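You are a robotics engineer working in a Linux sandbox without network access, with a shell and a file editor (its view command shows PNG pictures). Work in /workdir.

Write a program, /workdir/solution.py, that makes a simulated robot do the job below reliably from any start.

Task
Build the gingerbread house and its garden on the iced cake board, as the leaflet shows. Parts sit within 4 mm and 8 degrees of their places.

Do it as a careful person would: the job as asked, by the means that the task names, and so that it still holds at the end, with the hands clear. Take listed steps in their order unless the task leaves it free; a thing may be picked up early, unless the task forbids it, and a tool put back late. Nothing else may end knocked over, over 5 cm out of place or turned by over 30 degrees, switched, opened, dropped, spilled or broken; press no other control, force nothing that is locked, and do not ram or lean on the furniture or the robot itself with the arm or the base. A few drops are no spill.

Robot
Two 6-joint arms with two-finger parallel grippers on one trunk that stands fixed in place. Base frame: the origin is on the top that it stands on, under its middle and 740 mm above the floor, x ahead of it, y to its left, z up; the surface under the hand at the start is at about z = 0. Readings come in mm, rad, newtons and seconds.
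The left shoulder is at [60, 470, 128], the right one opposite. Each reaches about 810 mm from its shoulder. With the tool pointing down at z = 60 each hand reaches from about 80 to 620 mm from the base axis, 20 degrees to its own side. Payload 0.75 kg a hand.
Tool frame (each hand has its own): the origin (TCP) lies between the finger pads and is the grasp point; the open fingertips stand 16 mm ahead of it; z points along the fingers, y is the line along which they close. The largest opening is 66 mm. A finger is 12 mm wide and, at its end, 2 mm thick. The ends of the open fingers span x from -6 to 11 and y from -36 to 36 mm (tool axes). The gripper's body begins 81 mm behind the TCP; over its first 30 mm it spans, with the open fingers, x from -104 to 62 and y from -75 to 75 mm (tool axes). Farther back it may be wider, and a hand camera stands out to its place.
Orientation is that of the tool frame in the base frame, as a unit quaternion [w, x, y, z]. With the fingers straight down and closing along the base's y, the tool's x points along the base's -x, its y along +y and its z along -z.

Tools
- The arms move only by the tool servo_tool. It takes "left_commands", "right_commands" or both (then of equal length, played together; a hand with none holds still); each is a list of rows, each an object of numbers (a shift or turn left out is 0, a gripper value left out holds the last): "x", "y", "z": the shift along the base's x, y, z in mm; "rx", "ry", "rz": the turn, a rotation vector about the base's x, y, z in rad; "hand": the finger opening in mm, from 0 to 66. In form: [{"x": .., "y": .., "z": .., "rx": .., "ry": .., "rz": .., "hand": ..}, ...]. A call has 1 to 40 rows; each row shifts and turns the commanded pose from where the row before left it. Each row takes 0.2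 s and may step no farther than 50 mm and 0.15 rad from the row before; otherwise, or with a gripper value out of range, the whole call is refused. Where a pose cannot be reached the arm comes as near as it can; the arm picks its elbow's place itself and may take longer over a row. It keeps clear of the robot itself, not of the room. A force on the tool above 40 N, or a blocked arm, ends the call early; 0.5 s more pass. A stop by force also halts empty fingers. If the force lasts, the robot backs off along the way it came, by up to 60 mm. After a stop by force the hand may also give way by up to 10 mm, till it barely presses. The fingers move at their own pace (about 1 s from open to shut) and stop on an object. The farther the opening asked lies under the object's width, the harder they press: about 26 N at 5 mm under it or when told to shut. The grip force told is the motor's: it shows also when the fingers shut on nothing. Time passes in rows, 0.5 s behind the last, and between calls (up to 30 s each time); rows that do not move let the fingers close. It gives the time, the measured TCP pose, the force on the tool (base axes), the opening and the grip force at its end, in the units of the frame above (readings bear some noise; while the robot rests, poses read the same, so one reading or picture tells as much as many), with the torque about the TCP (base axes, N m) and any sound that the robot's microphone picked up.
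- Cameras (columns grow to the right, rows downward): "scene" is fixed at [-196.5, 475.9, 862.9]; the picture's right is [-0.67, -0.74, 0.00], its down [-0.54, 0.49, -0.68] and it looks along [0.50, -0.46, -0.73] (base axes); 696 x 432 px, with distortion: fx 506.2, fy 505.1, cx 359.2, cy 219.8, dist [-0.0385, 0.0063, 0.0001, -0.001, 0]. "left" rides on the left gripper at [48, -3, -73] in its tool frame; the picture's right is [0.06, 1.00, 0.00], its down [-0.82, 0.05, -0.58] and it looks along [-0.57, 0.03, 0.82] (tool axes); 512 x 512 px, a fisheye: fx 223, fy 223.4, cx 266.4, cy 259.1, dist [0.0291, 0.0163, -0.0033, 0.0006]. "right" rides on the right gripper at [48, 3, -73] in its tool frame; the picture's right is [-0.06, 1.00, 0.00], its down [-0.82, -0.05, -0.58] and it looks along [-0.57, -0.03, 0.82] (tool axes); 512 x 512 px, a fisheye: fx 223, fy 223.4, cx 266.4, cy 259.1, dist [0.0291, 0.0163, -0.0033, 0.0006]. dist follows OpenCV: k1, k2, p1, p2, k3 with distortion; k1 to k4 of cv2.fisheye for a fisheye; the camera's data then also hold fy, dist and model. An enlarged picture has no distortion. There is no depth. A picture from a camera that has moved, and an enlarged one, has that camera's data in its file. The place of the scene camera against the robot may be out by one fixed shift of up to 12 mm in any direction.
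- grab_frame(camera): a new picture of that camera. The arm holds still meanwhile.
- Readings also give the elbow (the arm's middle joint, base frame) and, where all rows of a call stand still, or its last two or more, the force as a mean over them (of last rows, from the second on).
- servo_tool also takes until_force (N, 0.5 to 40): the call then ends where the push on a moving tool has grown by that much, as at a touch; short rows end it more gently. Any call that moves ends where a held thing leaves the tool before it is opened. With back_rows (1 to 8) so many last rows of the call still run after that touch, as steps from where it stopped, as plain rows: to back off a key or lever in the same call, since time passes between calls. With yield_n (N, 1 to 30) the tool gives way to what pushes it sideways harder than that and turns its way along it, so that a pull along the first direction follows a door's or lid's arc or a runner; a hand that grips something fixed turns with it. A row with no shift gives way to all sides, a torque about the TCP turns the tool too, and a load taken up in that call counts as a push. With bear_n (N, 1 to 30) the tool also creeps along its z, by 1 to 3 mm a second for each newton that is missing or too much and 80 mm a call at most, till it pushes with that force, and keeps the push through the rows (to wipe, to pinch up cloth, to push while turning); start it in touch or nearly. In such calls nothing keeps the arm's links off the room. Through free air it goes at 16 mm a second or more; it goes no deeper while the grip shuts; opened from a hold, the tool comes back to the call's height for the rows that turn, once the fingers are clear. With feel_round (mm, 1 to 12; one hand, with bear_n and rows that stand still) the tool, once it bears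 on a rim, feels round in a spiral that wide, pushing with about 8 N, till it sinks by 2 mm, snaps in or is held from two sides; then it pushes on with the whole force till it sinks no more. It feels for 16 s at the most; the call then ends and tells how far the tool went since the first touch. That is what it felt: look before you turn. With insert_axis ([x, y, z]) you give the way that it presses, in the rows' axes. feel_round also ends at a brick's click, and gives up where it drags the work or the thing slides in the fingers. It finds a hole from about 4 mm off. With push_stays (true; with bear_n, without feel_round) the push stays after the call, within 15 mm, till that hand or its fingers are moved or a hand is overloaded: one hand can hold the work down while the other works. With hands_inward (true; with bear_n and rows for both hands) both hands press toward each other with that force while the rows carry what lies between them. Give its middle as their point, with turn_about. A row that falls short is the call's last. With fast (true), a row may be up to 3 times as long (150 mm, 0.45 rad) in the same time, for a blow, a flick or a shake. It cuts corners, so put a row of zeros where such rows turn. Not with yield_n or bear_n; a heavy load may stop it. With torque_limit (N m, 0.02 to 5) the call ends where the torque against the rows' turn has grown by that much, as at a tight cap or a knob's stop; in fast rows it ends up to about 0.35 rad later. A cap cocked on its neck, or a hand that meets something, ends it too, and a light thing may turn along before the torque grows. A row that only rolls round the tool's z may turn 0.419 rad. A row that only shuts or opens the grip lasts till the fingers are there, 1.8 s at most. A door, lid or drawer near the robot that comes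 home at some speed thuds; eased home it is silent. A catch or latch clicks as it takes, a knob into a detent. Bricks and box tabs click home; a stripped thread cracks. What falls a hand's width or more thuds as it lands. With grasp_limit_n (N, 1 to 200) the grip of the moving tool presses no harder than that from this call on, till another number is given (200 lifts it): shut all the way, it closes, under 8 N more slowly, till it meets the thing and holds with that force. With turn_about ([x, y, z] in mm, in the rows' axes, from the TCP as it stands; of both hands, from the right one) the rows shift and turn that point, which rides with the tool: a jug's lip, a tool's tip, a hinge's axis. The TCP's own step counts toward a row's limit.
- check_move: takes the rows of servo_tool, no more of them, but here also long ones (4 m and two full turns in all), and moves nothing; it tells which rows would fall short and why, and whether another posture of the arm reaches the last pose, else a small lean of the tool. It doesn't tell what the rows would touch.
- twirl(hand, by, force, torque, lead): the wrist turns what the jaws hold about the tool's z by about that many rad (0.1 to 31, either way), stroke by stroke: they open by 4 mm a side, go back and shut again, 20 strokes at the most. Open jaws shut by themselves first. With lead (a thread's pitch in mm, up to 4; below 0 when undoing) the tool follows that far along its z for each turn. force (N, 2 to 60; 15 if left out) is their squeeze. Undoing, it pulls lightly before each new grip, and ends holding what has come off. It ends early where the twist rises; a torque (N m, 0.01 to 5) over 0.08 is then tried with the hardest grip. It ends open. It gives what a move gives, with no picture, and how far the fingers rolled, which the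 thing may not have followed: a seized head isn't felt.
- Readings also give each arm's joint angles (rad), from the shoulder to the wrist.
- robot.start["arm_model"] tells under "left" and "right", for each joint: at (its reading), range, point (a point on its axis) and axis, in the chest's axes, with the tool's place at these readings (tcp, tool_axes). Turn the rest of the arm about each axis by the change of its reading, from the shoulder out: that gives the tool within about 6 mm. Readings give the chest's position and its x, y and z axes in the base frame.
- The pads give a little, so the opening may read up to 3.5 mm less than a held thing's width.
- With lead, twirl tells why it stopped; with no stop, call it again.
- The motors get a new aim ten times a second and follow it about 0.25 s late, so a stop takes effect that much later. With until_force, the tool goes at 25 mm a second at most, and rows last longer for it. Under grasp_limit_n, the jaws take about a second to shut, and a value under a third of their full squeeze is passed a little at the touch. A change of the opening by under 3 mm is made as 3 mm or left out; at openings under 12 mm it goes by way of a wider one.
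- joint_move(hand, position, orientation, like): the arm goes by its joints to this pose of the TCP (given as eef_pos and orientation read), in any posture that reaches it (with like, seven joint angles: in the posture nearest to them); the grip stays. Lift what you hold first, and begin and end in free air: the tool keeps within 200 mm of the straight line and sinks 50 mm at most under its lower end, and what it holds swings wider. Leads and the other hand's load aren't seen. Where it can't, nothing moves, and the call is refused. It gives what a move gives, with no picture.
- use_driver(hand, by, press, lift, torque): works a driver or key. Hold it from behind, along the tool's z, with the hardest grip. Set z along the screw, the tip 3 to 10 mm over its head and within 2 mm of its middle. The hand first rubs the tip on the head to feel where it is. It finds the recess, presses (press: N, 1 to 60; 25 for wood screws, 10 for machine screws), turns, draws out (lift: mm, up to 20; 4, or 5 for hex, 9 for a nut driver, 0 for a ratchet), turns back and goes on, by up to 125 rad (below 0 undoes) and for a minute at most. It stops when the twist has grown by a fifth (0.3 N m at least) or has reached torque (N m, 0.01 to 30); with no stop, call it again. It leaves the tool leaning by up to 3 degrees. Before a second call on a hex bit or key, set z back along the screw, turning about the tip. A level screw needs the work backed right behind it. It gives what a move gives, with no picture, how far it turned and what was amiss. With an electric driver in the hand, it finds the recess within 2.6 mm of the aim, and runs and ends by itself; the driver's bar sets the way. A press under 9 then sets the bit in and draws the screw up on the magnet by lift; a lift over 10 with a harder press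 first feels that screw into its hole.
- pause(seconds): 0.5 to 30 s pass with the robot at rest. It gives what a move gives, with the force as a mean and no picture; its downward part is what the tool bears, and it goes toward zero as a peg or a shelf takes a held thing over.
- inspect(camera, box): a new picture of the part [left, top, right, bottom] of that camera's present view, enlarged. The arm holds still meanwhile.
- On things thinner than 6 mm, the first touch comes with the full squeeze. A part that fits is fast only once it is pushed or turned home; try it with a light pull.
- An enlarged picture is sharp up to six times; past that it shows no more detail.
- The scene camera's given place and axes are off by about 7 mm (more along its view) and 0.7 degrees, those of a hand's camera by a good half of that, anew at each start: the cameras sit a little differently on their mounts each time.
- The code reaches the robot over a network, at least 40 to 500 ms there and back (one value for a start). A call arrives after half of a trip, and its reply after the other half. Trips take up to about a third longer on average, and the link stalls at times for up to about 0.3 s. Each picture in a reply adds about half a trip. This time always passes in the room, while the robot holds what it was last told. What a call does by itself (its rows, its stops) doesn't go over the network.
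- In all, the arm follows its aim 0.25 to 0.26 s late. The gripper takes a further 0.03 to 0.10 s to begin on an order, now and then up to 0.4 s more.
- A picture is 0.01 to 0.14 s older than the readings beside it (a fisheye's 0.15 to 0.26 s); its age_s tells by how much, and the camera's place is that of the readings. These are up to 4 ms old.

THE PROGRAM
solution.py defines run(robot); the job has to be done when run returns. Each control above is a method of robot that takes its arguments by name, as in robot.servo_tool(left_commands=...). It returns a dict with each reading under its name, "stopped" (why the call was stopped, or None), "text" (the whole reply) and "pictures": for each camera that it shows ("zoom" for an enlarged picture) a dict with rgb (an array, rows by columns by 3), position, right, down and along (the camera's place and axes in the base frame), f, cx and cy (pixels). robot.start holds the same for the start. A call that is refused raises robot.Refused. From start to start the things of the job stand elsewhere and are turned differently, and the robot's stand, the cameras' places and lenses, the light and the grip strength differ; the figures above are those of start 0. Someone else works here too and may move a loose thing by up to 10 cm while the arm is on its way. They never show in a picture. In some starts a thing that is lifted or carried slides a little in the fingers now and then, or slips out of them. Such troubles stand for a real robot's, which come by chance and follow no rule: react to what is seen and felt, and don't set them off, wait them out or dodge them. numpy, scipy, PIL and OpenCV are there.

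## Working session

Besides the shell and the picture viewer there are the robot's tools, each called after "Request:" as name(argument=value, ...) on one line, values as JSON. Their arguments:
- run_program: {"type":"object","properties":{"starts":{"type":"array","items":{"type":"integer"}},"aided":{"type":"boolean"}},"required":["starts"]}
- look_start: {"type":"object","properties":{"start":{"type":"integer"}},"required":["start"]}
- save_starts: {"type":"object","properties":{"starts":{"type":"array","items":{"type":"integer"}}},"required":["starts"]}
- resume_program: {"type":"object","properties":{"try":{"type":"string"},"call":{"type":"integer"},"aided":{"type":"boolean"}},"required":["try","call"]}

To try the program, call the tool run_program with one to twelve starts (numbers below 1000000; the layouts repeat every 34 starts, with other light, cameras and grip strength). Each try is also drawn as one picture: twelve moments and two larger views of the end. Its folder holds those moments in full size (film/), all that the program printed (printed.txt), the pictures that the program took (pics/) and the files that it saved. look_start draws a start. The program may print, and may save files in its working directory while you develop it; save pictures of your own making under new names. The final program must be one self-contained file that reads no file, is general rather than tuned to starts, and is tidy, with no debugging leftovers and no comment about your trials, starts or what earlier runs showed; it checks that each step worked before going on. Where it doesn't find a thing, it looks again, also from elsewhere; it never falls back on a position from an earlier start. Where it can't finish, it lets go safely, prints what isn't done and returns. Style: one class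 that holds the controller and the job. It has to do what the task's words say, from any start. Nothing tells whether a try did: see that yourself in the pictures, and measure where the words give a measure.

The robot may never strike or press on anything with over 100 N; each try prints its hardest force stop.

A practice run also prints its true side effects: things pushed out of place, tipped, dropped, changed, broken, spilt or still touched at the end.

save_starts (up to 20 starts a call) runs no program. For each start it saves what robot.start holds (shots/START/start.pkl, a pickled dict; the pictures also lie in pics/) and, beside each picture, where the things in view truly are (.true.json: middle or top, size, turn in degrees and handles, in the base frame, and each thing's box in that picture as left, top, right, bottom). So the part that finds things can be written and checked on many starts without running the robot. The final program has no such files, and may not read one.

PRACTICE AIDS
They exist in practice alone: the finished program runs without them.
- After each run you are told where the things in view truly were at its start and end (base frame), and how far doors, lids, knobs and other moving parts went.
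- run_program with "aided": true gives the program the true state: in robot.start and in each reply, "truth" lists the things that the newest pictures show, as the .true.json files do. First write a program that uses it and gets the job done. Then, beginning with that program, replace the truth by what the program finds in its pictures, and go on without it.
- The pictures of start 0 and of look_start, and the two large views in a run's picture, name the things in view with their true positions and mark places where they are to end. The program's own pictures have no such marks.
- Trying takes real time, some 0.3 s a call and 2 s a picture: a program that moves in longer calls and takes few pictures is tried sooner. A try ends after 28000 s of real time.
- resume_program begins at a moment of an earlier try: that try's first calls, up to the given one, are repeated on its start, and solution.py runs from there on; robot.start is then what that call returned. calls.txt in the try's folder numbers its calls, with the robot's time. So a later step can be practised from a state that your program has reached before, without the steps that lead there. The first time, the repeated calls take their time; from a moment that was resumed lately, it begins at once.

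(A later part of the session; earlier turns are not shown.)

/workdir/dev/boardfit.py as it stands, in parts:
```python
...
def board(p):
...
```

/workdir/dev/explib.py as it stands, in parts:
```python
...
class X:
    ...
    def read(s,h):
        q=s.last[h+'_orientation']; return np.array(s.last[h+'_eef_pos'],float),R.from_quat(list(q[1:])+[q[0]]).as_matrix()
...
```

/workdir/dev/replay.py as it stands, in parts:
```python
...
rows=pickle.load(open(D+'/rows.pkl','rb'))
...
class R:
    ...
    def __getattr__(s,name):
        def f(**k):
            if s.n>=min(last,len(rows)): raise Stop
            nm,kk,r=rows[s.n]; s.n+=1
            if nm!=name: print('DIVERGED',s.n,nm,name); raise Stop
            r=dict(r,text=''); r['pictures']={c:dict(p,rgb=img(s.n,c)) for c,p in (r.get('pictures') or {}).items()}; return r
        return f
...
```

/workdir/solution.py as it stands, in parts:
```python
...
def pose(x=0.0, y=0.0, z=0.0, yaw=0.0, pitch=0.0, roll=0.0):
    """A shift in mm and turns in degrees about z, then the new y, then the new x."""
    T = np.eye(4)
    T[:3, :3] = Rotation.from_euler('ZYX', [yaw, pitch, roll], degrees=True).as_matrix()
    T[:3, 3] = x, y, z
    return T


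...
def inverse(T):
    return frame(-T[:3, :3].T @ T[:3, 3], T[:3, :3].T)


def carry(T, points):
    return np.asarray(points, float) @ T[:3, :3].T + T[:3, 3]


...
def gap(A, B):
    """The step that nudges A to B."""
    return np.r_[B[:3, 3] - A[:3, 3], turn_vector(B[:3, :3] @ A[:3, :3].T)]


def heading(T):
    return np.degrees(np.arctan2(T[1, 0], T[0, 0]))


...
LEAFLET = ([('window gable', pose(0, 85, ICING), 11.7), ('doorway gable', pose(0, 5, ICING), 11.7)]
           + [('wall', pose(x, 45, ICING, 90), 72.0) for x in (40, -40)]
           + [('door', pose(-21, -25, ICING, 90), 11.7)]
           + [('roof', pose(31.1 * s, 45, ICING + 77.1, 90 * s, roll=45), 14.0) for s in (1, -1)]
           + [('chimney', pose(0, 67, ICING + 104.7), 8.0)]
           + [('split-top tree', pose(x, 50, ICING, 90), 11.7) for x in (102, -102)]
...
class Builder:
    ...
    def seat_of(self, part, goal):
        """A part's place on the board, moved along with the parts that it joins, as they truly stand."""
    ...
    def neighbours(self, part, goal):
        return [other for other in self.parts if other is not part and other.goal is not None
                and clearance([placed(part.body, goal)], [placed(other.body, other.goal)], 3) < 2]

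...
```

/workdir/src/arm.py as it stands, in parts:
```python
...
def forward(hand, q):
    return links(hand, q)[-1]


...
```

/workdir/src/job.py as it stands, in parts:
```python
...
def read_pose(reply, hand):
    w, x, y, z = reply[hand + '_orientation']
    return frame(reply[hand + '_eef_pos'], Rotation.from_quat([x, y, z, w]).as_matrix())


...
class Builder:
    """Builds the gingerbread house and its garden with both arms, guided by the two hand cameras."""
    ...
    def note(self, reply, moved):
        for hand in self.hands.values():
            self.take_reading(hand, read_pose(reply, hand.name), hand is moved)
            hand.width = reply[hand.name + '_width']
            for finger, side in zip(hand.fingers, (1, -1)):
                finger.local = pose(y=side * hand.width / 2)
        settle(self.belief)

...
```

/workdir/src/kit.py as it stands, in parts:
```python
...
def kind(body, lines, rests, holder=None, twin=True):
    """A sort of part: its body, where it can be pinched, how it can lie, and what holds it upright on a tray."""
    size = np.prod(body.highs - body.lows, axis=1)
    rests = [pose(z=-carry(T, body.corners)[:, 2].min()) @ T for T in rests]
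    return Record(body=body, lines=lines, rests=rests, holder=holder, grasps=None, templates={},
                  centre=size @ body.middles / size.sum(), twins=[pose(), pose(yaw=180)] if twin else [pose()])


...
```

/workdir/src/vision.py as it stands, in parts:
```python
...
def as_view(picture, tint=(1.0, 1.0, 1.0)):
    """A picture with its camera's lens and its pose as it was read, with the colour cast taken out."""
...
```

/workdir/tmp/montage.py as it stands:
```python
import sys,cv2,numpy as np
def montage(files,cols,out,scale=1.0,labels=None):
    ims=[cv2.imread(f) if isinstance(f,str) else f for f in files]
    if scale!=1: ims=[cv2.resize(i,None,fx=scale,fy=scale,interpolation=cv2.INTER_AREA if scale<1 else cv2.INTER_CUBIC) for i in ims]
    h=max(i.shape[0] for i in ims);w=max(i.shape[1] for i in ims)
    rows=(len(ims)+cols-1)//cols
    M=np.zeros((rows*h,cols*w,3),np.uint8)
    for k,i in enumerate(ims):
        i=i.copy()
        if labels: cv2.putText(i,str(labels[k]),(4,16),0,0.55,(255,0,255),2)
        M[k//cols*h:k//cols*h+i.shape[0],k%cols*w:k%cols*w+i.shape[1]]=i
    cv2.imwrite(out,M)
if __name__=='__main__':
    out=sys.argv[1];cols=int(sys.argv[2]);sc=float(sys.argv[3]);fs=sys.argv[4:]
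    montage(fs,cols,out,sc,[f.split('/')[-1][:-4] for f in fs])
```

```bash
cd /workdir && for s in 36 37 38 39; do cp shots/$s/start.pkl runs/014_start$s/; done; (timeout 560 python3 dev/replay.py 014_start39 100 2000 > tmp/rp39.txt 2>&1 &) ; (time timeout 560 python3 dev/replay.py 014_start36 100 620) 2>&1 | tail -8; grep -E "PLACED" tmp/rp_014_start36/log.txt; cat tmp/rp39.txt
```

```text
DIVERGED 177 inspect servo_tool
FAILED Stop()
2 placed 176 calls 56 pics 80 s

real	1m22.964s
user	1m14.300s
sys	0m1.468s
[121 63s] PLACED window gable attempt 0 True miss 0.81 mm 0.31 deg
[169 77s] PLACED doorway gable attempt 0 True miss 0.76 mm 0.17 deg
```

```bash
cd /workdir && pkill -f replay.py; python3 - <<'E'
s=open('dev/replay.py').read()
old=s[s.index("            nm,kk,r=rows[s.n]; s.n+=1"):s.index("            r=dict(r,text='')")]
new='''            def kind(nm,k): return (nm,tuple(x for x in k if 'commands' in x),'grasp_limit_n' in k,k.get('camera'))
            def plain(nm,k): return nm=='servo_tool' and 'grasp_limit_n' not in k
            while kind(*rows[s.n][:2])!=kind(name,k) and plain(*rows[s.n][:2]) and not (plain(name,k) and False):
                B[0].note(rows[s.n][2],None); s.n+=1; B[0].robot.n+=1
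            nm,kk,r=rows[s.n]
            if plain(name,k) and not plain(nm,kk):
                B[0].robot.n-=1; return dict(next(x[2] for x in rows[s.n-1::-1] if 'left_eef_pos' in x[2]),text='',pictures={},stopped=None)
            s.n+=1
            if (nm!=name and not (kk.get('camera') and kk.get('camera')==k.get('camera'))): print('DIVERGED',s.n,nm,name); raise Stop
            if r.get('pictures'): r=dict(r,pictures={('zoom' if name=='inspect' else k['camera']):list(r['pictures'].values())[0]})
'''
s=s.replace(old,new).replace("r=R()\n","r=R(); B=[]\n_i=S.Builder.__init__\ndef init(self,robot): B.append(self); _i(self,robot)\nS.Builder.__init__=init\n_a=S.Builder.approach\nS.Builder.approach=lambda *a: _a(*a) or True\n")
s=s.replace("def kind(nm,k): return (nm,","def kind(nm,k): return (nm if 'camera' not in k else 'pic',")
open('dev/replay.py','w').write(s)
E
(timeout 570 python3 dev/replay.py 014_start39 100 2000 > tmp/rp39.txt 2>&1 &) ; (time timeout 570 python3 dev/replay.py 014_start36 100 620) 2>&1 | tail -8; grep -E "PLACED" tmp/rp_014_start36/log.txt; cat tmp/rp39.txt;  grep -E "PLACED" tmp/rp_014_start39/log.txt
```

```text
roof: the roof is not where it was
DIVERGED 530 inspect servo_tool
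FAILED Stop()
5 placed 529 calls 128 pics 154 s

real	2m35.445s
user	2m43.643s
sys	0m2.647s
[121 60s] PLACED window gable attempt 0 True miss 0.81 mm 0.31 deg
[169 76s] PLACED doorway gable attempt 0 True miss 0.76 mm 0.17 deg
[240 93s] PLACED wall attempt 0 True miss 1.80 mm 0.65 deg
[332 115s] PLACED wall attempt 1 True miss 1.66 mm 0.34 deg
[404 127s] PLACED door attempt 1 True miss 1.49 mm 0.60 deg
[455 136s] PLACED roof attempt 0 True miss 3.32 mm 6.30 deg
[522 153s] PLACED roof attempt 0 True miss 7.31 mm 175.68 deg
wall: no free way for the left hand
wall: no free way for the left hand
wall: no free way for the left hand
wall: no free way for the left hand
wall: no free way for the left hand
wall: no free way for the left hand
FAILED RuntimeError('no free way for the left hand')
2 placed 184 calls 55 pics 124 s
[119 66s] PLACED window gable attempt 0 True miss 0.82 mm 0.13 deg
[167 80s] PLACED doorway gable attempt 0 True miss 0.32 mm 0.14 deg
```

```bash
cd /workdir && cat > dev/st.py <<'E'
"""load a replayed state: b,views,thing=load(run,n,k)"""
import sys,pickle,importlib.util,numpy as np,os
np.set_printoptions(precision=2,suppress=True,linewidth=200,legacy='1.25')
def module(path='/workdir/solution.py'):
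    os.makedirs('/workdir/tmp/w',exist_ok=True); cwd=os.getcwd(); os.chdir('/workdir/tmp/w')
    spec=importlib.util.spec_from_file_location('S',path); S=importlib.util.module_from_spec(spec); spec.loader.exec_module(S); os.chdir(cwd); return S
def load(S,f):
    d,views,thing=pickle.load(open(f,'rb')); b=S.Builder.__new__(S.Builder); vars(b).update(d); return b,views,thing
E
cat > tmp/a.py <<'E'
import sys; sys.path.insert(0,'/workdir/dev')
from st import *
S=module()
import glob
rows=pickle.load(open('runs/014_start36/rows.pkl','rb'))
for n,k in ((431,0),(435,4),(450,0),(450,4),(455,4)):
    b,views,thing=load(S,f'tmp/rp_014_start36/m{n}_{k}.pkl')
    roof=[p for p in b.parts if p.name=='roof' and p.parent is not None][0]
    Bi=S.inverse(b.board.T)
    print(n,'roof',S.carry(Bi@roof.T,roof.body.middle), 'R',np.degrees(S.gap(S.LEAFLET[5][1],Bi@roof.T)[3:]))
    for g in (S.LEAFLET[5][1],):
        print('  seat',S.carry(Bi@b.seat_of(roof,g),roof.body.middle),'goal',S.carry(g,roof.body.middle),[o.name for o in b.neighbours(roof,g)])
    for p in b.parts:
        if p.goal is not None: print('    ',p.name,S.gap(p.goal,p.local)*[1,1,1,57,57,57], np.sqrt(np.diag(b.belief.P)[p.slot])*[1,1,1,57,57,57])
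    tr=rows[n-1][2]['truth']
    B=[t for t in tr if 'board' in t['name']][0]; BT=S.pose(*B['centre'][:2],0,B['yaw'])
    print('  board',B['centre'],B['yaw'],b.board.T[:3,3],S.heading(b.board.T))
    for t in tr:
        if 'roof' in t['name'] or 'gable' in t['name'] or 'wall' in t['name']: print('   T',t['name'],S.carry(S.inverse(BT),t['centre']),t['yaw']-B['yaw'],t.get('tilt'))
E
python3 tmp/a.py
```

```text
431 roof [ 39.65  41.74 127.95] R [ 1.5  -0.86  0.49]
  seat [38.37 44.14 99.16] goal [39.16 45.   99.16] ['window gable', 'doorway gable']
     window gable [-0.67 -1.14  0.27 -0.08 -0.02 -0.4 ] [0.14 0.13 0.14 0.09 0.12 0.11]
     doorway gable [-0.79 -0.45  0.31  0.1  -0.07  0.24] [0.16 0.17 0.12 0.12 0.12 0.13]
     wall [-1.43 -0.93  0.46  0.03  0.3  -0.15] [0.14 0.09 0.08 0.09 0.14 0.06]
     wall [-1.66 -0.74  0.41  0.35  0.53  0.14] [0.07 0.19 0.17 0.2  0.09 0.06]
     door [-1.02  1.3   0.24  0.25  0.41 -0.36] [0.08 0.21 0.16 0.51 0.19 0.34]
  board [263.0, 13.0, 15.0] 86.0 [265.56  11.9    0.21] 84.96732702666206
   T doorway gable [-0.35  4.99 68.  ] -180.0 0
   T gingerbread wall [-41.19  44.23  44.  ] 90.0 0
   T gingerbread roof [341.35  49.93  22.  ] 5.0 0
   T window gable [ 0.13 84.21 68.  ] -180.0 0
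   T gingerbread wall [39.04 43.83 44.  ] 90.0 0
   T gingerbread roof [ 42.17  42.04 129.  ] 89.0 45
435 roof [ 37.26  42.23 122.9 ] R [ 0.19 -0.13  0.37]
  seat [38.29 44.15 99.16] goal [39.16 45.   99.16] ['window gable', 'doorway gable']
     window gable [-0.67 -1.03  0.25 -0.04 -0.04 -0.3 ] [0.12 0.11 0.11 0.09 0.1  0.1 ]
     doorway gable [-0.99 -0.61  0.23  0.03 -0.02  0.19] [0.1  0.1  0.08 0.1  0.06 0.06]
     wall [-1.45 -0.93  0.45  0.03  0.28 -0.15] [0.14 0.09 0.08 0.09 0.14 0.06]
     wall [-1.66 -0.74  0.41  0.35  0.53  0.14] [0.07 0.19 0.17 0.2  0.09 0.06]
     door [-1.02  1.3   0.24  0.25  0.41 -0.35] [0.08 0.21 0.16 0.51 0.19 0.34]
  board [263.0, 13.0, 15.0] 86.0 [265.54  11.99   0.29] 84.99079520736936
   T doorway gable [-0.35  4.99 68.  ] -180.0 0
   T gingerbread wall [-41.19  44.23  44.  ] 90.0 0
   T gingerbread roof [341.35  49.93  22.  ] 5.0 0
   T window gable [ 0.13 84.21 68.  ] -180.0 0
   T gingerbread wall [39.04 43.83 44.  ] 90.0 0
   T gingerbread roof [ 39.18  41.83 123.  ] 89.0 46
450 roof [ 37.73  41.02 101.43] R [-0.43  0.7   0.1 ]
  seat [38.27 44.14 99.16] goal [39.16 45.   99.16] ['window gable', 'doorway gable']
     window gable [-0.68 -1.03  0.25 -0.04 -0.03 -0.29] [0.52 0.51 0.51 0.51 0.51 0.51]
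     doorway gable [-1.   -0.62  0.23  0.02 -0.04  0.18] [0.51 0.51 0.51 0.51 0.5  0.5 ]
     wall [-1.45 -0.93  0.45  0.03  0.27 -0.15] [0.14 0.09 0.08 0.09 0.14 0.06]
     wall [-1.66 -0.74  0.41  0.35  0.53  0.14] [0.07 0.19 0.17 0.2  0.09 0.06]
     door [-1.02  1.3   0.24  0.25  0.41 -0.35] [0.08 0.21 0.16 0.51 0.19 0.34]
  board [263.0, 13.0, 15.0] 86.0 [265.52  12.01   0.29] 84.99593233389191
   T doorway gable [-0.35  4.99 66.  ] -180.0 0
   T gingerbread wall [-41.19  44.23  44.  ] 90.0 0
   T gingerbread roof [341.35  49.93  22.  ] 5.0 0
   T window gable [-1.87 84.07 66.  ] -180.0 1
   T gingerbread wall [38.97 44.83 44.  ] 90.0 0
   T gingerbread roof [ 40.17  41.9  103.  ] 91.0 38
450 roof [ 37.71  41.84 101.16] R [-0.31  0.66 -0.13]
  seat [38.07 43.9  99.16] goal [39.16 45.   99.16] ['window gable', 'doorway gable']
     window gable [-0.82 -0.97  0.33  0.21 -0.28 -0.28] [0.42 0.37 0.49 0.44 0.44 0.4 ]
     doorway gable [-1.14 -0.69 -0.88  0.09  0.11  0.06] [0.19 0.33 0.21 0.32 0.17 0.29]
     wall [-1.45 -0.93  0.45  0.03  0.27 -0.15] [0.14 0.09 0.08 0.09 0.14 0.06]
     wall [-1.66 -0.74  0.41  0.35  0.53  0.14] [0.07 0.19 0.17 0.2  0.09 0.06]
     door [-1.02  1.3   0.24  0.25  0.41 -0.35] [0.08 0.21 0.16 0.51 0.19 0.34]
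  board [263.0, 13.0, 15.0] 86.0 [265.55  11.99   0.32] 84.99470694002012
   T doorway gable [-0.35  4.99 66.  ] -180.0 0
   T gingerbread wall [-41.19  44.23  44.  ] 90.0 0
   T gingerbread roof [341.35  49.93  22.  ] 5.0 0
   T window gable [-1.87 84.07 66.  ] -180.0 1
   T gingerbread wall [38.97 44.83 44.  ] 90.0 0
   T gingerbread roof [ 40.17  41.9  103.  ] 91.0 38
455 roof [ 38.3   41.63 100.14] R [-0.93 -7.47  2.08]
  seat [38.01 44.46 99.16] goal [39.16 45.   99.16] ['window gable', 'doorway gable']
     window gable [-0.62 -0.52  0.87 -0.17 -0.42  0.19] [0.54 0.48 0.48 0.59 0.57 0.53]
     doorway gable [-1.1  -0.6   0.25  0.04 -0.04 -0.39] [0.17 0.3  0.2  0.29 0.16 0.22]
     wall [-1.45 -0.93  0.45  0.03  0.28 -0.15] [0.14 0.09 0.08 0.09 0.14 0.06]
     wall [-1.66 -0.74  0.41  0.35  0.53  0.14] [0.07 0.19 0.17 0.2  0.09 0.06]
     door [-1.02  1.3   0.24  0.25  0.41 -0.35] [0.08 0.21 0.16 0.51 0.19 0.34]
  board [263.0, 13.0, 15.0] 86.0 [265.59  12.01   0.34] 84.99236155475931
   T doorway gable [-0.35  4.99 68.  ] -181.0 0
   T gingerbread wall [-41.26  45.23  44.  ] 90.0 0
   T gingerbread roof [341.35  49.93  22.  ] 5.0 0
   T window gable [ 0.06 85.21 68.  ] -180.0 1
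   T gingerbread wall [38.97 44.83 44.  ] 90.0 0
   T gingerbread roof [ 43.03  44.11 104.  ] 88.0 39
```

```bash
cd /workdir && ls runs/014_start36/v04[2-5]* && python3 tmp/montage.py tmp/m.png 3 1 runs/014_start36/v0434l.jpg runs/014_start36/v0449l.jpg runs/014_start36/v0454l.jpg runs/014_start36/v0435r.jpg runs/014_start36/v0450r.jpg runs/014_start36/v0455r.jpg
```

```text
runs/014_start36/v0428l.jpg
runs/014_start36/v0429r.jpg
runs/014_start36/v0431l.jpg
runs/014_start36/v0431r.jpg
runs/014_start36/v0435l.jpg
runs/014_start36/v0435r.jpg
runs/014_start36/v0450l.jpg
runs/014_start36/v0450r.jpg
runs/014_start36/v0455l.jpg
runs/014_start36/v0455r.jpg[ WARN:0@0.010] global loadsave.cpp:275 findDecoder imread_('runs/014_start36/v0434l.jpg'): can't open/read file: check file path/integrity
[ WARN:0@0.010] global loadsave.cpp:275 findDecoder imread_('runs/014_start36/v0449l.jpg'): can't open/read file: check file path/integrity
[ WARN:0@0.010] global loadsave.cpp:275 findDecoder imread_('runs/014_start36/v0454l.jpg'): can't open/read file: check file path/integrity
Traceback (most recent call last):
  File "/workdir/tmp/montage.py", line 15, in <module>
    montage(fs,cols,out,sc,[f.split('/')[-1][:-4] for f in fs])
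    ~~~~~~~^^^^^^^^^^^^^^^^^^^^^^^^^^^^^^^^^^^^^^^^^^^^^^^^^^^^
  File "/workdir/tmp/montage.py", line 5, in montage
    h=max(i.shape[0] for i in ims);w=max(i.shape[1] for i in ims)
  File "/workdir/tmp/montage.py", line 5, in <genexpr>
    h=max(i.shape[0] for i in ims);w=max(i.shape[1] for i in ims)
          ^^^^^^^
AttributeError: 'NoneType' object has no attribute 'shape'
```

View /workdir/tmp/m.png

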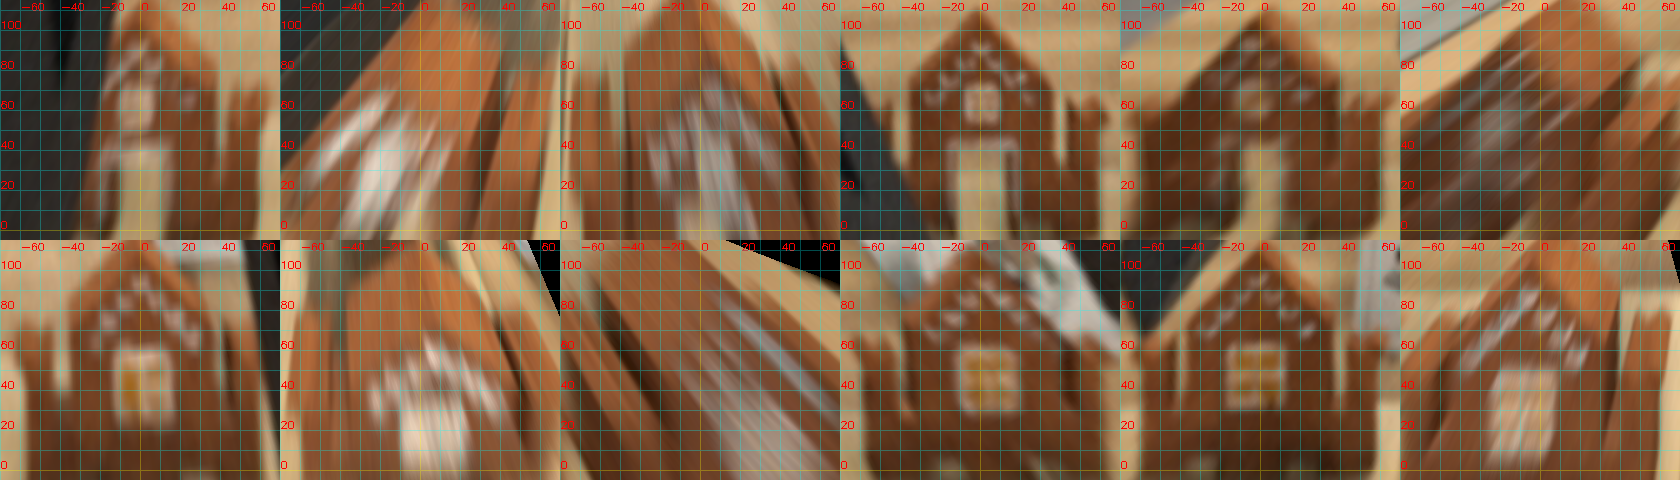

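```bash
cd /workdir && R=runs/014_start36; python3 tmp/montage.py tmp/m.png 3 1 $R/v0435l.jpg $R/v0450l.jpg $R/v0455l.jpg $R/v0435r.jpg $R/v0450r.jpg $R/v0455r.jpg
```

```text
(no output)
```

View /workdir/tmp/m.png

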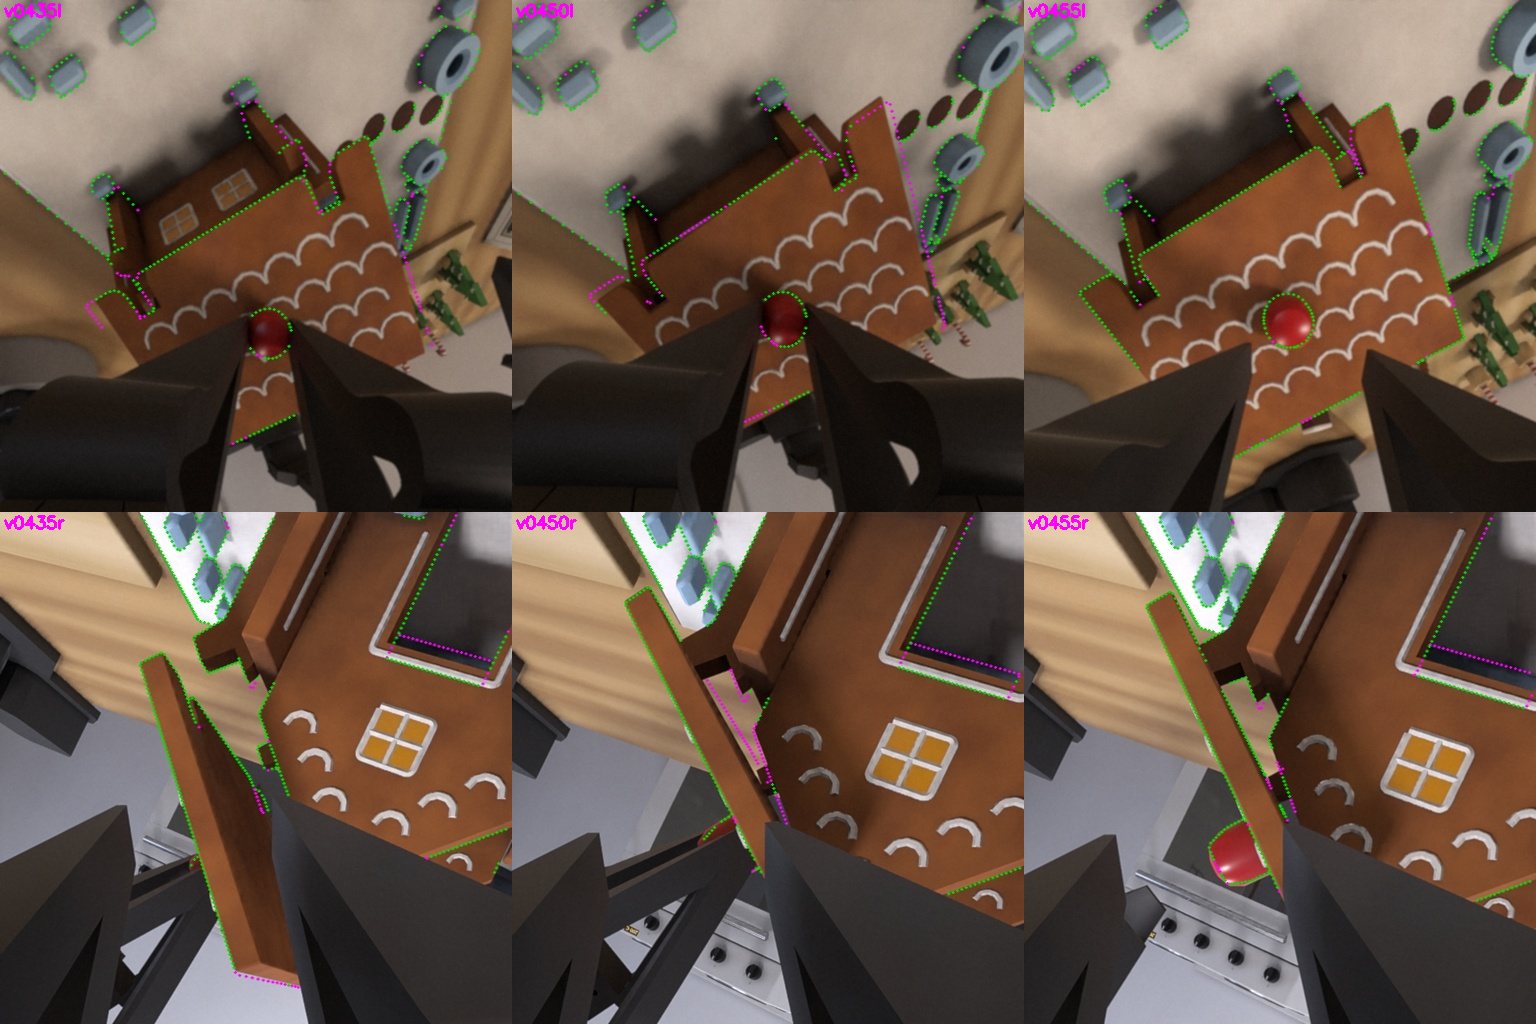

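```bash
cd /workdir && cat > tmp/a.py <<'E'
import sys; sys.path.insert(0,'/workdir/dev')
from st import *
S=module()
rows=pickle.load(open('runs/014_start36/rows.pkl','rb'))
for n in range(432,454):
    nm,k,r=rows[n-1]
    if 'left_eef_pos' in r: print(n,np.array(r['left_eef_pos']),np.array(r['left_orientation'])*100,r['left_width'],r['left_ft_force'],len(k.get('left_commands',[])),np.array([sum(x.get(a,0) for x in k.get('left_commands',[])) for a in 'xyz']))
E
python3 tmp/a.py; grep -E "^\[4(3[5-9]|4|50)" tmp/rp_014_start36/log.txt | cut -c1-150
```

```text
432 [222.9  65.  135.3] [25.8 85.5 44.1 -9.1] 15.3 [2.2, -2.8, 5.0] 3 [-1.36 -1.08 -4.2 ]
433 [222.9  64.4 132.3] [26.3 85.2 44.3 -9. ] 15.3 [2.8, -1.9, 5.8] 2 [-0.45 -0.5  -2.27]
436 [221.2  65.1 129.1] [26.3 85.4 44.1 -8.9] 15.3 [1.5, -0.6, 4.7] 3 [-1.67  0.79 -4.81]
437 [221.2  64.7 126.7] [26.4 85.3 44.2 -9.1] 15.3 [-0.4, -0.7, 5.9] 3 [ 3.03  0.58 -2.82]
438 [222.3  65.  125.7] [26.4 85.2 44.2 -9.1] 15.3 [0.5, -2.4, 5.7] 2 [ 0.94  0.18 -1.53]
439 [221.8  66.3 122.6] [26.4 85.3 44.1 -9.1] 15.3 [0.5, -2.5, 4.8] 3 [-0.01 -0.06 -2.99]
440 [222.8  66.  119.7] [26.4 85.4 44.  -9. ] 15.3 [-1.0, 0.7, 5.0] 3 [-0.24 -1.32 -2.98]
441 [222.8  64.2 117.1] [26.4 85.4 43.9 -9.1] 15.5 [0.5, 3.4, 6.5] 3 [-2.   -1.43 -2.99]
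442 [223.2  63.2 115.7] [26.8 85.2 44.  -9.1] 15.6 [2.3, 2.1, 11.7] 3 [-0.57  0.59 -3.  ]
443 [222.1  63.8 113.6] [26.8 85.2 44.  -9.3] 15.7 [2.1, -1.6, 9.2] 3 [ 0.13  1.89 -2.96]
444 [221.8  64.6 112.5] [26.8 85.2 44.  -9.3] 15.7 [1.1, -1.3, 9.9] 3 [ 0.79  1.34 -2.95]
445 [222.6  64.8 111.5] [27.  85.2 43.9 -9.3] 15.9 [3.8, -5.4, 11.8] 2 [ 0.08  0.34 -2.94]
446 [222.3  64.7 111.1] [27.1 85.3 43.5 -9.4] 15.9 [1.7, 1.5, 16.1] 2 [-1.65 -0.23 -2.91]
447 [222.3  64.7 110.3] [27.  85.3 43.7 -9.3] 15.9 [1.9, 3.8, 14.8] 2 [-1.08  0.08 -2.97]
448 [223.2  64.8 110.7] [27.  85.3 43.6 -9.3] 15.9 [-2.8, 4.5, 0.5] 2 [ 5.9  -2.37 20.67]
451 [224.7  65.  111.8] [27.2 85.4 43.4 -9.4] 15.9 [-2.9, 3.7, 1.7] 2 [ 2.6  -0.38  0.75]
452 [225.7  64.6 113. ] [27.3 85.2 43.7 -9.5] 30.7 [-3.1, 5.4, -1.8] 2 [0. 0. 0.]
453 [224.3  89.1 145. ] [27.1 85.3 43.6 -9.7] 30.8 [6.0, -9.8, -1.7] 8 [-3.19 26.77 35.7 ]
[44 19s]   see r board q0.92 ['515/519 0.25'] moved [-0.1  0.2 -0. ] [0. 0. 0.] 
[44 19s] way right 2 [ 17.   8. 105.  63.  85.  67.]
[435 132s]   see l board q0.98 ['171/183 0.24'] moved [ 0. -0.  0.] [ 0. -0. -0.] 
[435 132s]   see r board q0.85 ['111/134 0.12'] moved [0. 0. 0.] [ 0. -0.  0.] 
[435 132s]   see lr window gable q0.89 ['20/26 0.87', '13/14 0.92'] moved [-0.1 -0.  -0. ] [-0.   0.   0.1] err [-0.8 -0.2  0.3] -0.3
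[435 132s]   see lr doorway gable q0.75 ['15/27 0.67', '151/168 0.13'] moved [ 0.  0. -0.] [ 0. -0. -0.] err [-0.7 -0.6  0.2] 0.2
[435 133s]   see lr roof q0.80 ['117/163 0.54', '149/159 0.12'] moved [0.1 0.1 0.1] [-0.2  0.1  0.1] err [-1.8  0.3 -0.1] 1.5
[435 133s]   app 7.79 lost 0.0 [-1.98  1.05  0.  ] [ 0.01 -0.23 -0.7 ] None
[436 133s]   app 4.20 lost 0.0 [ 1.4  -0.25  0.  ] [-0.32 -0.04 -0.43] [1.5, -0.6, 4.7]
[437 133s]   app 1.85 lost 0.0 [1.31 0.23 0.  ] [-0.13 -0.18 -0.57] [-0.4, -0.7, 5.9]
[438 133s]   app 0.86 lost 0.0 [ 0.1  -0.04  0.  ] [-0.11 -0.15 -0.64] [0.5, -2.4, 5.7]
[439 133s]   down lost 0.0 [-0.51  1.35 13.73] [0.15 0.07 0.52] [0.5, -2.5, 4.8]
[440 133s]   down lost 0.0 [ 0.58  1.06 10.81] [ 0.24 -0.1   0.43] [-1.0, 0.7, 5.0]
[441 133s]   down lost 0.0 [ 0.59 -0.77  8.21] [ 0.2  -0.07  0.33] [0.5, 3.4, 6.5]
[442 133s]   down lost 0.1 [ 1.17 -1.9   6.96] [-0.24 -0.24  0.59] [2.3, 2.1, 11.7]
[443 133s]   down lost 0.0 [ 0.08 -1.31  4.86] [-0.32 -0.07  0.55] [2.1, -1.6, 9.2]
[444 133s]   down lost 0.3 [-0.17 -0.5   3.75] [-0.31 -0.08  0.56] [1.1, -1.3, 9.9]
[445 133s]   down lost 0.9 [ 0.73 -0.35  2.8 ] [-0.5  -0.24  0.5 ] [3.8, -5.4, 11.8]
[446 133s]   down lost 2.4 [ 0.43 -0.48  2.43] [-0.64 -0.35  0.06] [1.7, 1.5, 16.1]
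[447 133s]   down lost 3.1 [ 0.46 -0.46  1.6 ] [-0.48 -0.34  0.28] [1.9, 3.8, 14.8]
[450 133s]   see l board q0.99 ['204/214 0.26'] moved [ 0.1 -0.   0. ] [ 0. -0.  0.] 
[450 134s]   see r board q0.80 ['83/109 0.12'] moved [-0. -0. -0.] [ 0. -0. -0.] 
[450 134s]   see lr window gable q0.89 ['16/18 0.31', '0/0 9.00'] moved [-0.1 -0.1  0.1] [0.3 0.2 0. ] err [ 0.8 -0.2  2.3] -0.3
[450 134s]   see lr doorway gable q0.68 ['11/25 0.61', '96/143 0.21'] moved [ 0.  -0.1 -1.1] [-0.1  0.1 -0.1] err [-0.7 -0.8  1.1] 0.1
[450 135s]   see lr roof q0.69 ['70/168 1.31', '94/124 0.27'] moved [ 0.8  1.7 -1.2] [ 8.  -1.3  2.3] err [-1.9 -0.3 -2. ] 1.0
[450 135s] DOWN 0 height 0.9
```

```bash
cd /workdir && cat > tmp/a.py <<'E'
import sys; sys.path.insert(0,'/workdir/dev')
from st import *
S=module()
run=sys.argv[1]
rows=pickle.load(open(f'runs/{run}/rows.pkl','rb')); start=pickle.load(open(f'runs/{run}/start.pkl','rb'))
mount={h:S.inverse(S.read_pose(start,h))@S.as_view(start['pictures'][h]).read for h in ('left','right')}
last=None
for n,(nm,k,r) in enumerate(rows[:int(sys.argv[3])],1):
    if r.get('pictures'):
        if n<int(sys.argv[2]): continue
        h=k['camera']; p=list(r['pictures'].values())[0]; T=S.as_view(dict(p,rgb=np.zeros((1,1,3)))).read
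        nxt=next(x[2] for x in rows[n:] if 'left_eef_pos' in x[2])
        g=S.gap(S.read_pose(last,h),T@S.inverse(mount[h])); 
        print(n,nm[:4],h[0],g[:3],np.degrees(g[3:]),'pos only',T[:3,3]-(S.read_pose(last,h)@mount[h])[:3,3],k.get('box'))
    else: last=r
E
python3 tmp/a.py 014_start36 400 460; python3 - <<'E'
import pickle
rows=pickle.load(open('/workdir/runs/014_start36/rows.pkl','rb'))
for n in (434,435): print(rows[n-1][0],rows[n-1][1],{k:v for k,v in rows[n-1][2].items() if k!='truth'})
E
```

```text
403 insp r [ 0.03 -0.01  0.36] [-0.01 -0.03  0.02] pos only [-0.01 -0.    0.34] [221, 148, 309, 236]
404 insp l [ 1.72 -1.3   0.01] [-0.15  0.04  0.05] pos only [ 1.68 -1.22 -0.18] [218, 159, 306, 247]
409 insp l [0.79 0.08 0.27] [-0.03 -0.06 -0.05] pos only [0.71 0.15 0.24] [153, 82, 381, 310]
414 insp l [0.41 0.23 0.07] [ 0.01 -0.07 -0.02] pos only [0.32 0.22 0.04] [139, 82, 396, 339]
428 insp l [ 1.81 -0.22  0.28] [-0.16  0.06  0.06] pos only [ 1.77 -0.08  0.06] [125, 82, 407, 364]
429 insp r [ 0.36  0.23 -0.13] [-0.2   0.01  0.19] pos only [ 0.49  0.52 -0.01] [199, 169, 334, 304]
430 insp l [ 1.8  -0.21  0.16] [-0.14  0.06  0.06] pos only [ 1.77 -0.08 -0.04] [125, 72, 406, 352]
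431 insp r [ 0.37  0.34 -0.04] [-0.18 -0.01  0.18] pos only [0.49 0.62 0.09] [192, 140, 355, 303]
434 insp l [ 1.71 -0.56  0.3 ] [-0.23 -0.03  0.04] pos only [ 1.63 -0.38  0.02] [123, 70, 406, 352]
435 insp r [ 0.28  0.35 -0.36] [-0.24  0.08  0.16] pos only [ 0.39  0.6  -0.31] [199, 140, 358, 299]
449 insp l [ 1.69 -0.5   0.31] [-0.27  0.02  0.11] pos only [ 1.57 -0.27 -0.05] [121, 76, 406, 361]
450 insp r [ 0.49  0.1  -0.05] [-0.22  0.15  0.13] pos only [ 0.59  0.3  -0.11] [214, 142, 355, 283]
454 insp l [ 1.98 -0.46  0.25] [-0.23  0.    0.15] pos only [ 1.78 -0.24 -0.04] [148, 86, 372, 310]
455 insp r [ 0.49  0.21 -0.25] [-0.23  0.04  0.18] pos only [ 0.62  0.49 -0.15] [213, 142, 353, 282]
460 insp l [ 0.37 -1.58  0.3 ] [-0.    0.1  -0.09] pos only [ 0.49 -1.59  0.29] [162, 75, 388, 301]
inspect {'camera': 'left', 'box': [123, 70, 406, 352]} {'stopped': None, '1.19 times; it has an f, cx and cy of its own': '', 'pictures': {'zoom': {'position': array([243.7, 137.5, 174.9]), 'right': array([ 0.8371, -0.4243,  0.3454]), 'down': array([-0.4888, -0.2962,  0.8206]), 'along': array([-0.2458, -0.8556, -0.4554]), 'f': 266.2, 'cx': 260.5, 'cy': 360.1, 'age_s': 0.223}}}
inspect {'camera': 'right', 'box': [199, 140, 358, 299]} {'stopped': None, '2.81 times; it has an f, cx and cy of its own': '', 'pictures': {'zoom': {'position': array([412.9, -28.7, 141.8]), 'right': array([-0.3515, -0.8317, -0.4297]), 'down': array([-0.2197, -0.3729,  0.9015]), 'along': array([-0.91  ,  0.4114, -0.0516]), 'f': 626.3, 'cx': 213.4, 'cy': 389.8, 'age_s': 0.247}}}
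```

```bash
cd /workdir && cat > tmp/a.py <<'E'
import sys; sys.path.insert(0,'/workdir/dev')
from st import *
S=module()
for run in sys.argv[1:]:
  rows=pickle.load(open(f'runs/{run}/rows.pkl','rb')); start=pickle.load(open(f'runs/{run}/start.pkl','rb'))
  mount={h:S.inverse(S.read_pose(start,h))@S.as_view(start['pictures'][h]).read for h in ('left','right')}
  data={'left':[],'right':[]}
  for n,(nm,k,r) in enumerate(rows,1):
    if r.get('pictures'):
        h=k['camera']; p=list(r['pictures'].values())[0]; T=S.as_view(dict(p,rgb=np.zeros((1,1,3)))).read
        data[h].append((S.read_pose(last,h),T,nm))
    else: last=r
  for h in data:
    G=np.array([S.gap(mount[h],S.inverse(a)@T) for a,T,_ in data[h]])*[1,1,1,57.3,57.3,57.3]
    print(run,h,len(G),'mount',mount[h][:3,3],'tool-frame diff mean',G.mean(0),'sd',G.std(0))
    A=np.vstack([np.c_[a[:3,:3],np.eye(3)] for a,T,_ in data[h]]); y=np.concatenate([T[:3,3]-a[:3,3] for a,T,_ in data[h]])
    x=np.linalg.lstsq(A,y,rcond=None)[0]; print('   tool+base offset',x,'resid',(A@x-y).reshape(-1,3).std(0))
    A=np.vstack([np.c_[a[:3,:3],np.eye(3)] for a,T,_ in data[h]]); y=np.concatenate([S.gap(a@mount[h],T)[3:]*57.3 for a,T,_ in data[h]])
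    x=np.linalg.lstsq(A,y,rcond=None)[0]; print('   tool+base turn',x,'resid',(A@x-y).reshape(-1,3).std(0))
E
python3 tmp/a.py 014_start36 014_start38 014_start39
```

```text
014_start36 left 162 mount [ 46.89  -3.37 -73.28] tool-frame diff mean [ 0.84  0.27  0.06 -0.09 -0.05 -0.04] sd [0.78 0.7  0.28 0.09 0.08 0.06]
   tool+base offset [ 47.73  -2.85 -73.12   0.86  -0.64   0.15] resid [0.18 0.15 0.14]
   tool+base turn [-0.1  -0.08  0.02 -0.1   0.03  0.07] resid [0.04 0.04 0.05]
014_start36 right 149 mount [ 47.34   3.   -73.54] tool-frame diff mean [ 0.3  -0.18  0.11 -0.14 -0.07  0.01] sd [0.31 0.31 0.2  0.09 0.08 0.07]
   tool+base offset [ 47.73   2.83 -73.09   0.38   0.06   0.34] resid [0.17 0.17 0.18]
   tool+base turn [-0.14 -0.07  0.04 -0.09  0.04  0.07] resid [0.05 0.05 0.04]
014_start38 left 34 mount [ 48.18  -1.82 -73.14] tool-frame diff mean [-0.53 -0.8  -0.26  0.03  0.05  0.06] sd [0.83 0.69 0.29 0.08 0.07 0.04]
   tool+base offset [ 47.78  -2.91 -73.02  -0.33   1.11   0.26] resid [0.15 0.17 0.19]
   tool+base turn [ 0.03  0.08  0.02  0.05 -0.07 -0.03] resid [0.05 0.04 0.04]
014_start38 right 33 mount [ 47.88   3.15 -73.34] tool-frame diff mean [-0.07 -0.34 -0.05  0.06  0.12 -0.02] sd [0.3  0.41 0.25 0.09 0.1  0.05]
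   tool+base offset [ 47.7    2.83 -73.28  -0.37   0.27   0.15] resid [0.2  0.16 0.22]
   tool+base turn [ 0.08  0.12 -0.02  0.06 -0.1  -0.02] resid [0.05 0.05 0.05]
014_start39 left 144 mount [ 47.18  -3.81 -73.18] tool-frame diff mean [0.43 1.14 0.13 0.02 0.11 0.03] sd [0.75 0.7  0.38 0.06 0.06 0.05]
   tool+base offset [ 47.74  -2.84 -73.09   0.47  -0.94   0.17] resid [0.18 0.18 0.19]
   tool+base turn [ 0.02  0.1   0.03  0.04 -0.04  0.  ] resid [0.04 0.04 0.05]
014_start39 right 129 mount [ 47.44   2.65 -73.63] tool-frame diff mean [ 0.29  0.14  0.22  0.08 -0.07 -0.02] sd [0.31 0.32 0.19 0.06 0.07 0.05]
   tool+base offset [ 47.75   2.87 -73.13   0.38  -0.14   0.3 ] resid [0.16 0.15 0.15]
   tool+base turn [ 0.07 -0.05 -0.04  0.05 -0.03 -0.03] resid [0.05 0.04 0.05]
```

```bash
cd /workdir && cat > tmp/a.py <<'E'
import sys; sys.path.insert(0,'/workdir/dev')
from st import *
S=module()
for run in sys.argv[1:]:
  rows=pickle.load(open(f'runs/{run}/rows.pkl','rb')); start=pickle.load(open(f'runs/{run}/start.pkl','rb'))
  data={'left':[],'right':[]}
  for n,(nm,k,r) in enumerate(rows,1):
    if r.get('pictures'):
        h=k['camera']; p=list(r['pictures'].values())[0]; T=S.as_view(dict(p,rgb=np.zeros((1,1,3)))).read
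        q=np.delete(last[h+'_joint angles'],2)
        data[h].append((S.read_pose(last,h),T,S.forward(h,q)))
    else: last=r
  for h in data:
    G=np.array([S.gap(F,a) for a,T,F in data[h]])*[1,1,1,57.3,57.3,57.3]
    print(run,h,'read-FK',G.mean(0),G.std(0))
    M=np.array([S.inverse(F)@T for a,T,F in data[h]]); m=M.mean(0)
    G=np.array([S.gap(F@m,T) for a,T,F in data[h]])*[1,1,1,57.3,57.3,57.3]
    print('    cam-FK',G.mean(0),G.std(0),'mount',m[:3,3],np.degrees(S.Rotation.from_matrix(m[:3,:3]).as_euler('ZYX')))
print(start['left_joint angles'],start['left_orientation'],start['left_eef_pos'])
E
python3 tmp/a.py 014_start36 014_start38 014_start39
```

```text
014_start36 left read-FK [0.03 0.03 0.25 0.02 0.   0.04] [0.24 0.24 0.33 0.07 0.07 0.07]
    cam-FK [ 0.81 -0.62  0.08 -0.09  0.02  0.02] [0.3  0.26 0.34 0.05 0.06 0.05] mount [ 47.75  -3.14 -73.45] [ 86.46  -0.01 -35.13]
014_start36 right read-FK [ 0.06 -0.07  0.26 -0.01  0.01 -0.04] [0.25 0.24 0.31 0.08 0.06 0.06]
    cam-FK [ 0.31  0.12  0.05 -0.1   0.05  0.05] [0.27 0.24 0.32 0.05 0.05 0.04] mount [ 47.59   2.84 -73.7 ] [ 93.44   0.   -35.14]
014_start38 left read-FK [ 0.04  0.04  0.23 -0.01 -0.01  0.05] [0.25 0.22 0.26 0.08 0.06 0.05]
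    cam-FK [-0.29  0.99 -0.1   0.03 -0.07  0.  ] [0.32 0.29 0.3  0.05 0.06 0.04] mount [ 47.64  -2.69 -73.64] [ 86.54  -0.03 -35.16]
014_start38 right read-FK [-0.   -0.07  0.23 -0.02  0.   -0.05] [0.28 0.23 0.31 0.07 0.07 0.06]
    cam-FK [-0.34  0.23  0.08  0.04 -0.09 -0.01] [0.27 0.23 0.31 0.05 0.05 0.05] mount [ 47.84   2.87 -73.59] [ 93.48   0.03 -35.15]
014_start39 left read-FK [-0.06  0.04  0.28 -0.01  0.02  0.03] [0.27 0.23 0.29 0.08 0.07 0.07]
    cam-FK [ 0.42 -0.91  0.21  0.05 -0.03  0.  ] [0.27 0.26 0.31 0.05 0.05 0.05] mount [ 47.59  -2.72 -73.28] [ 86.54  -0.   -35.14]
014_start39 right read-FK [ 0.05 -0.09  0.25  0.01  0.01 -0.05] [0.32 0.26 0.33 0.07 0.06 0.07]
    cam-FK [ 0.42 -0.09  0.08  0.05 -0.04 -0.01] [0.28 0.31 0.3  0.04 0.05 0.06] mount [ 47.69   2.84 -73.64] [ 93.48  -0.   -35.16]
[0.979, 0.738, 0.0, 0.485, 0.0, 1.932, 0.976] [-0.004, 0.001, 1.0, 0.006] [352.9, 34.1, 212.2]
```

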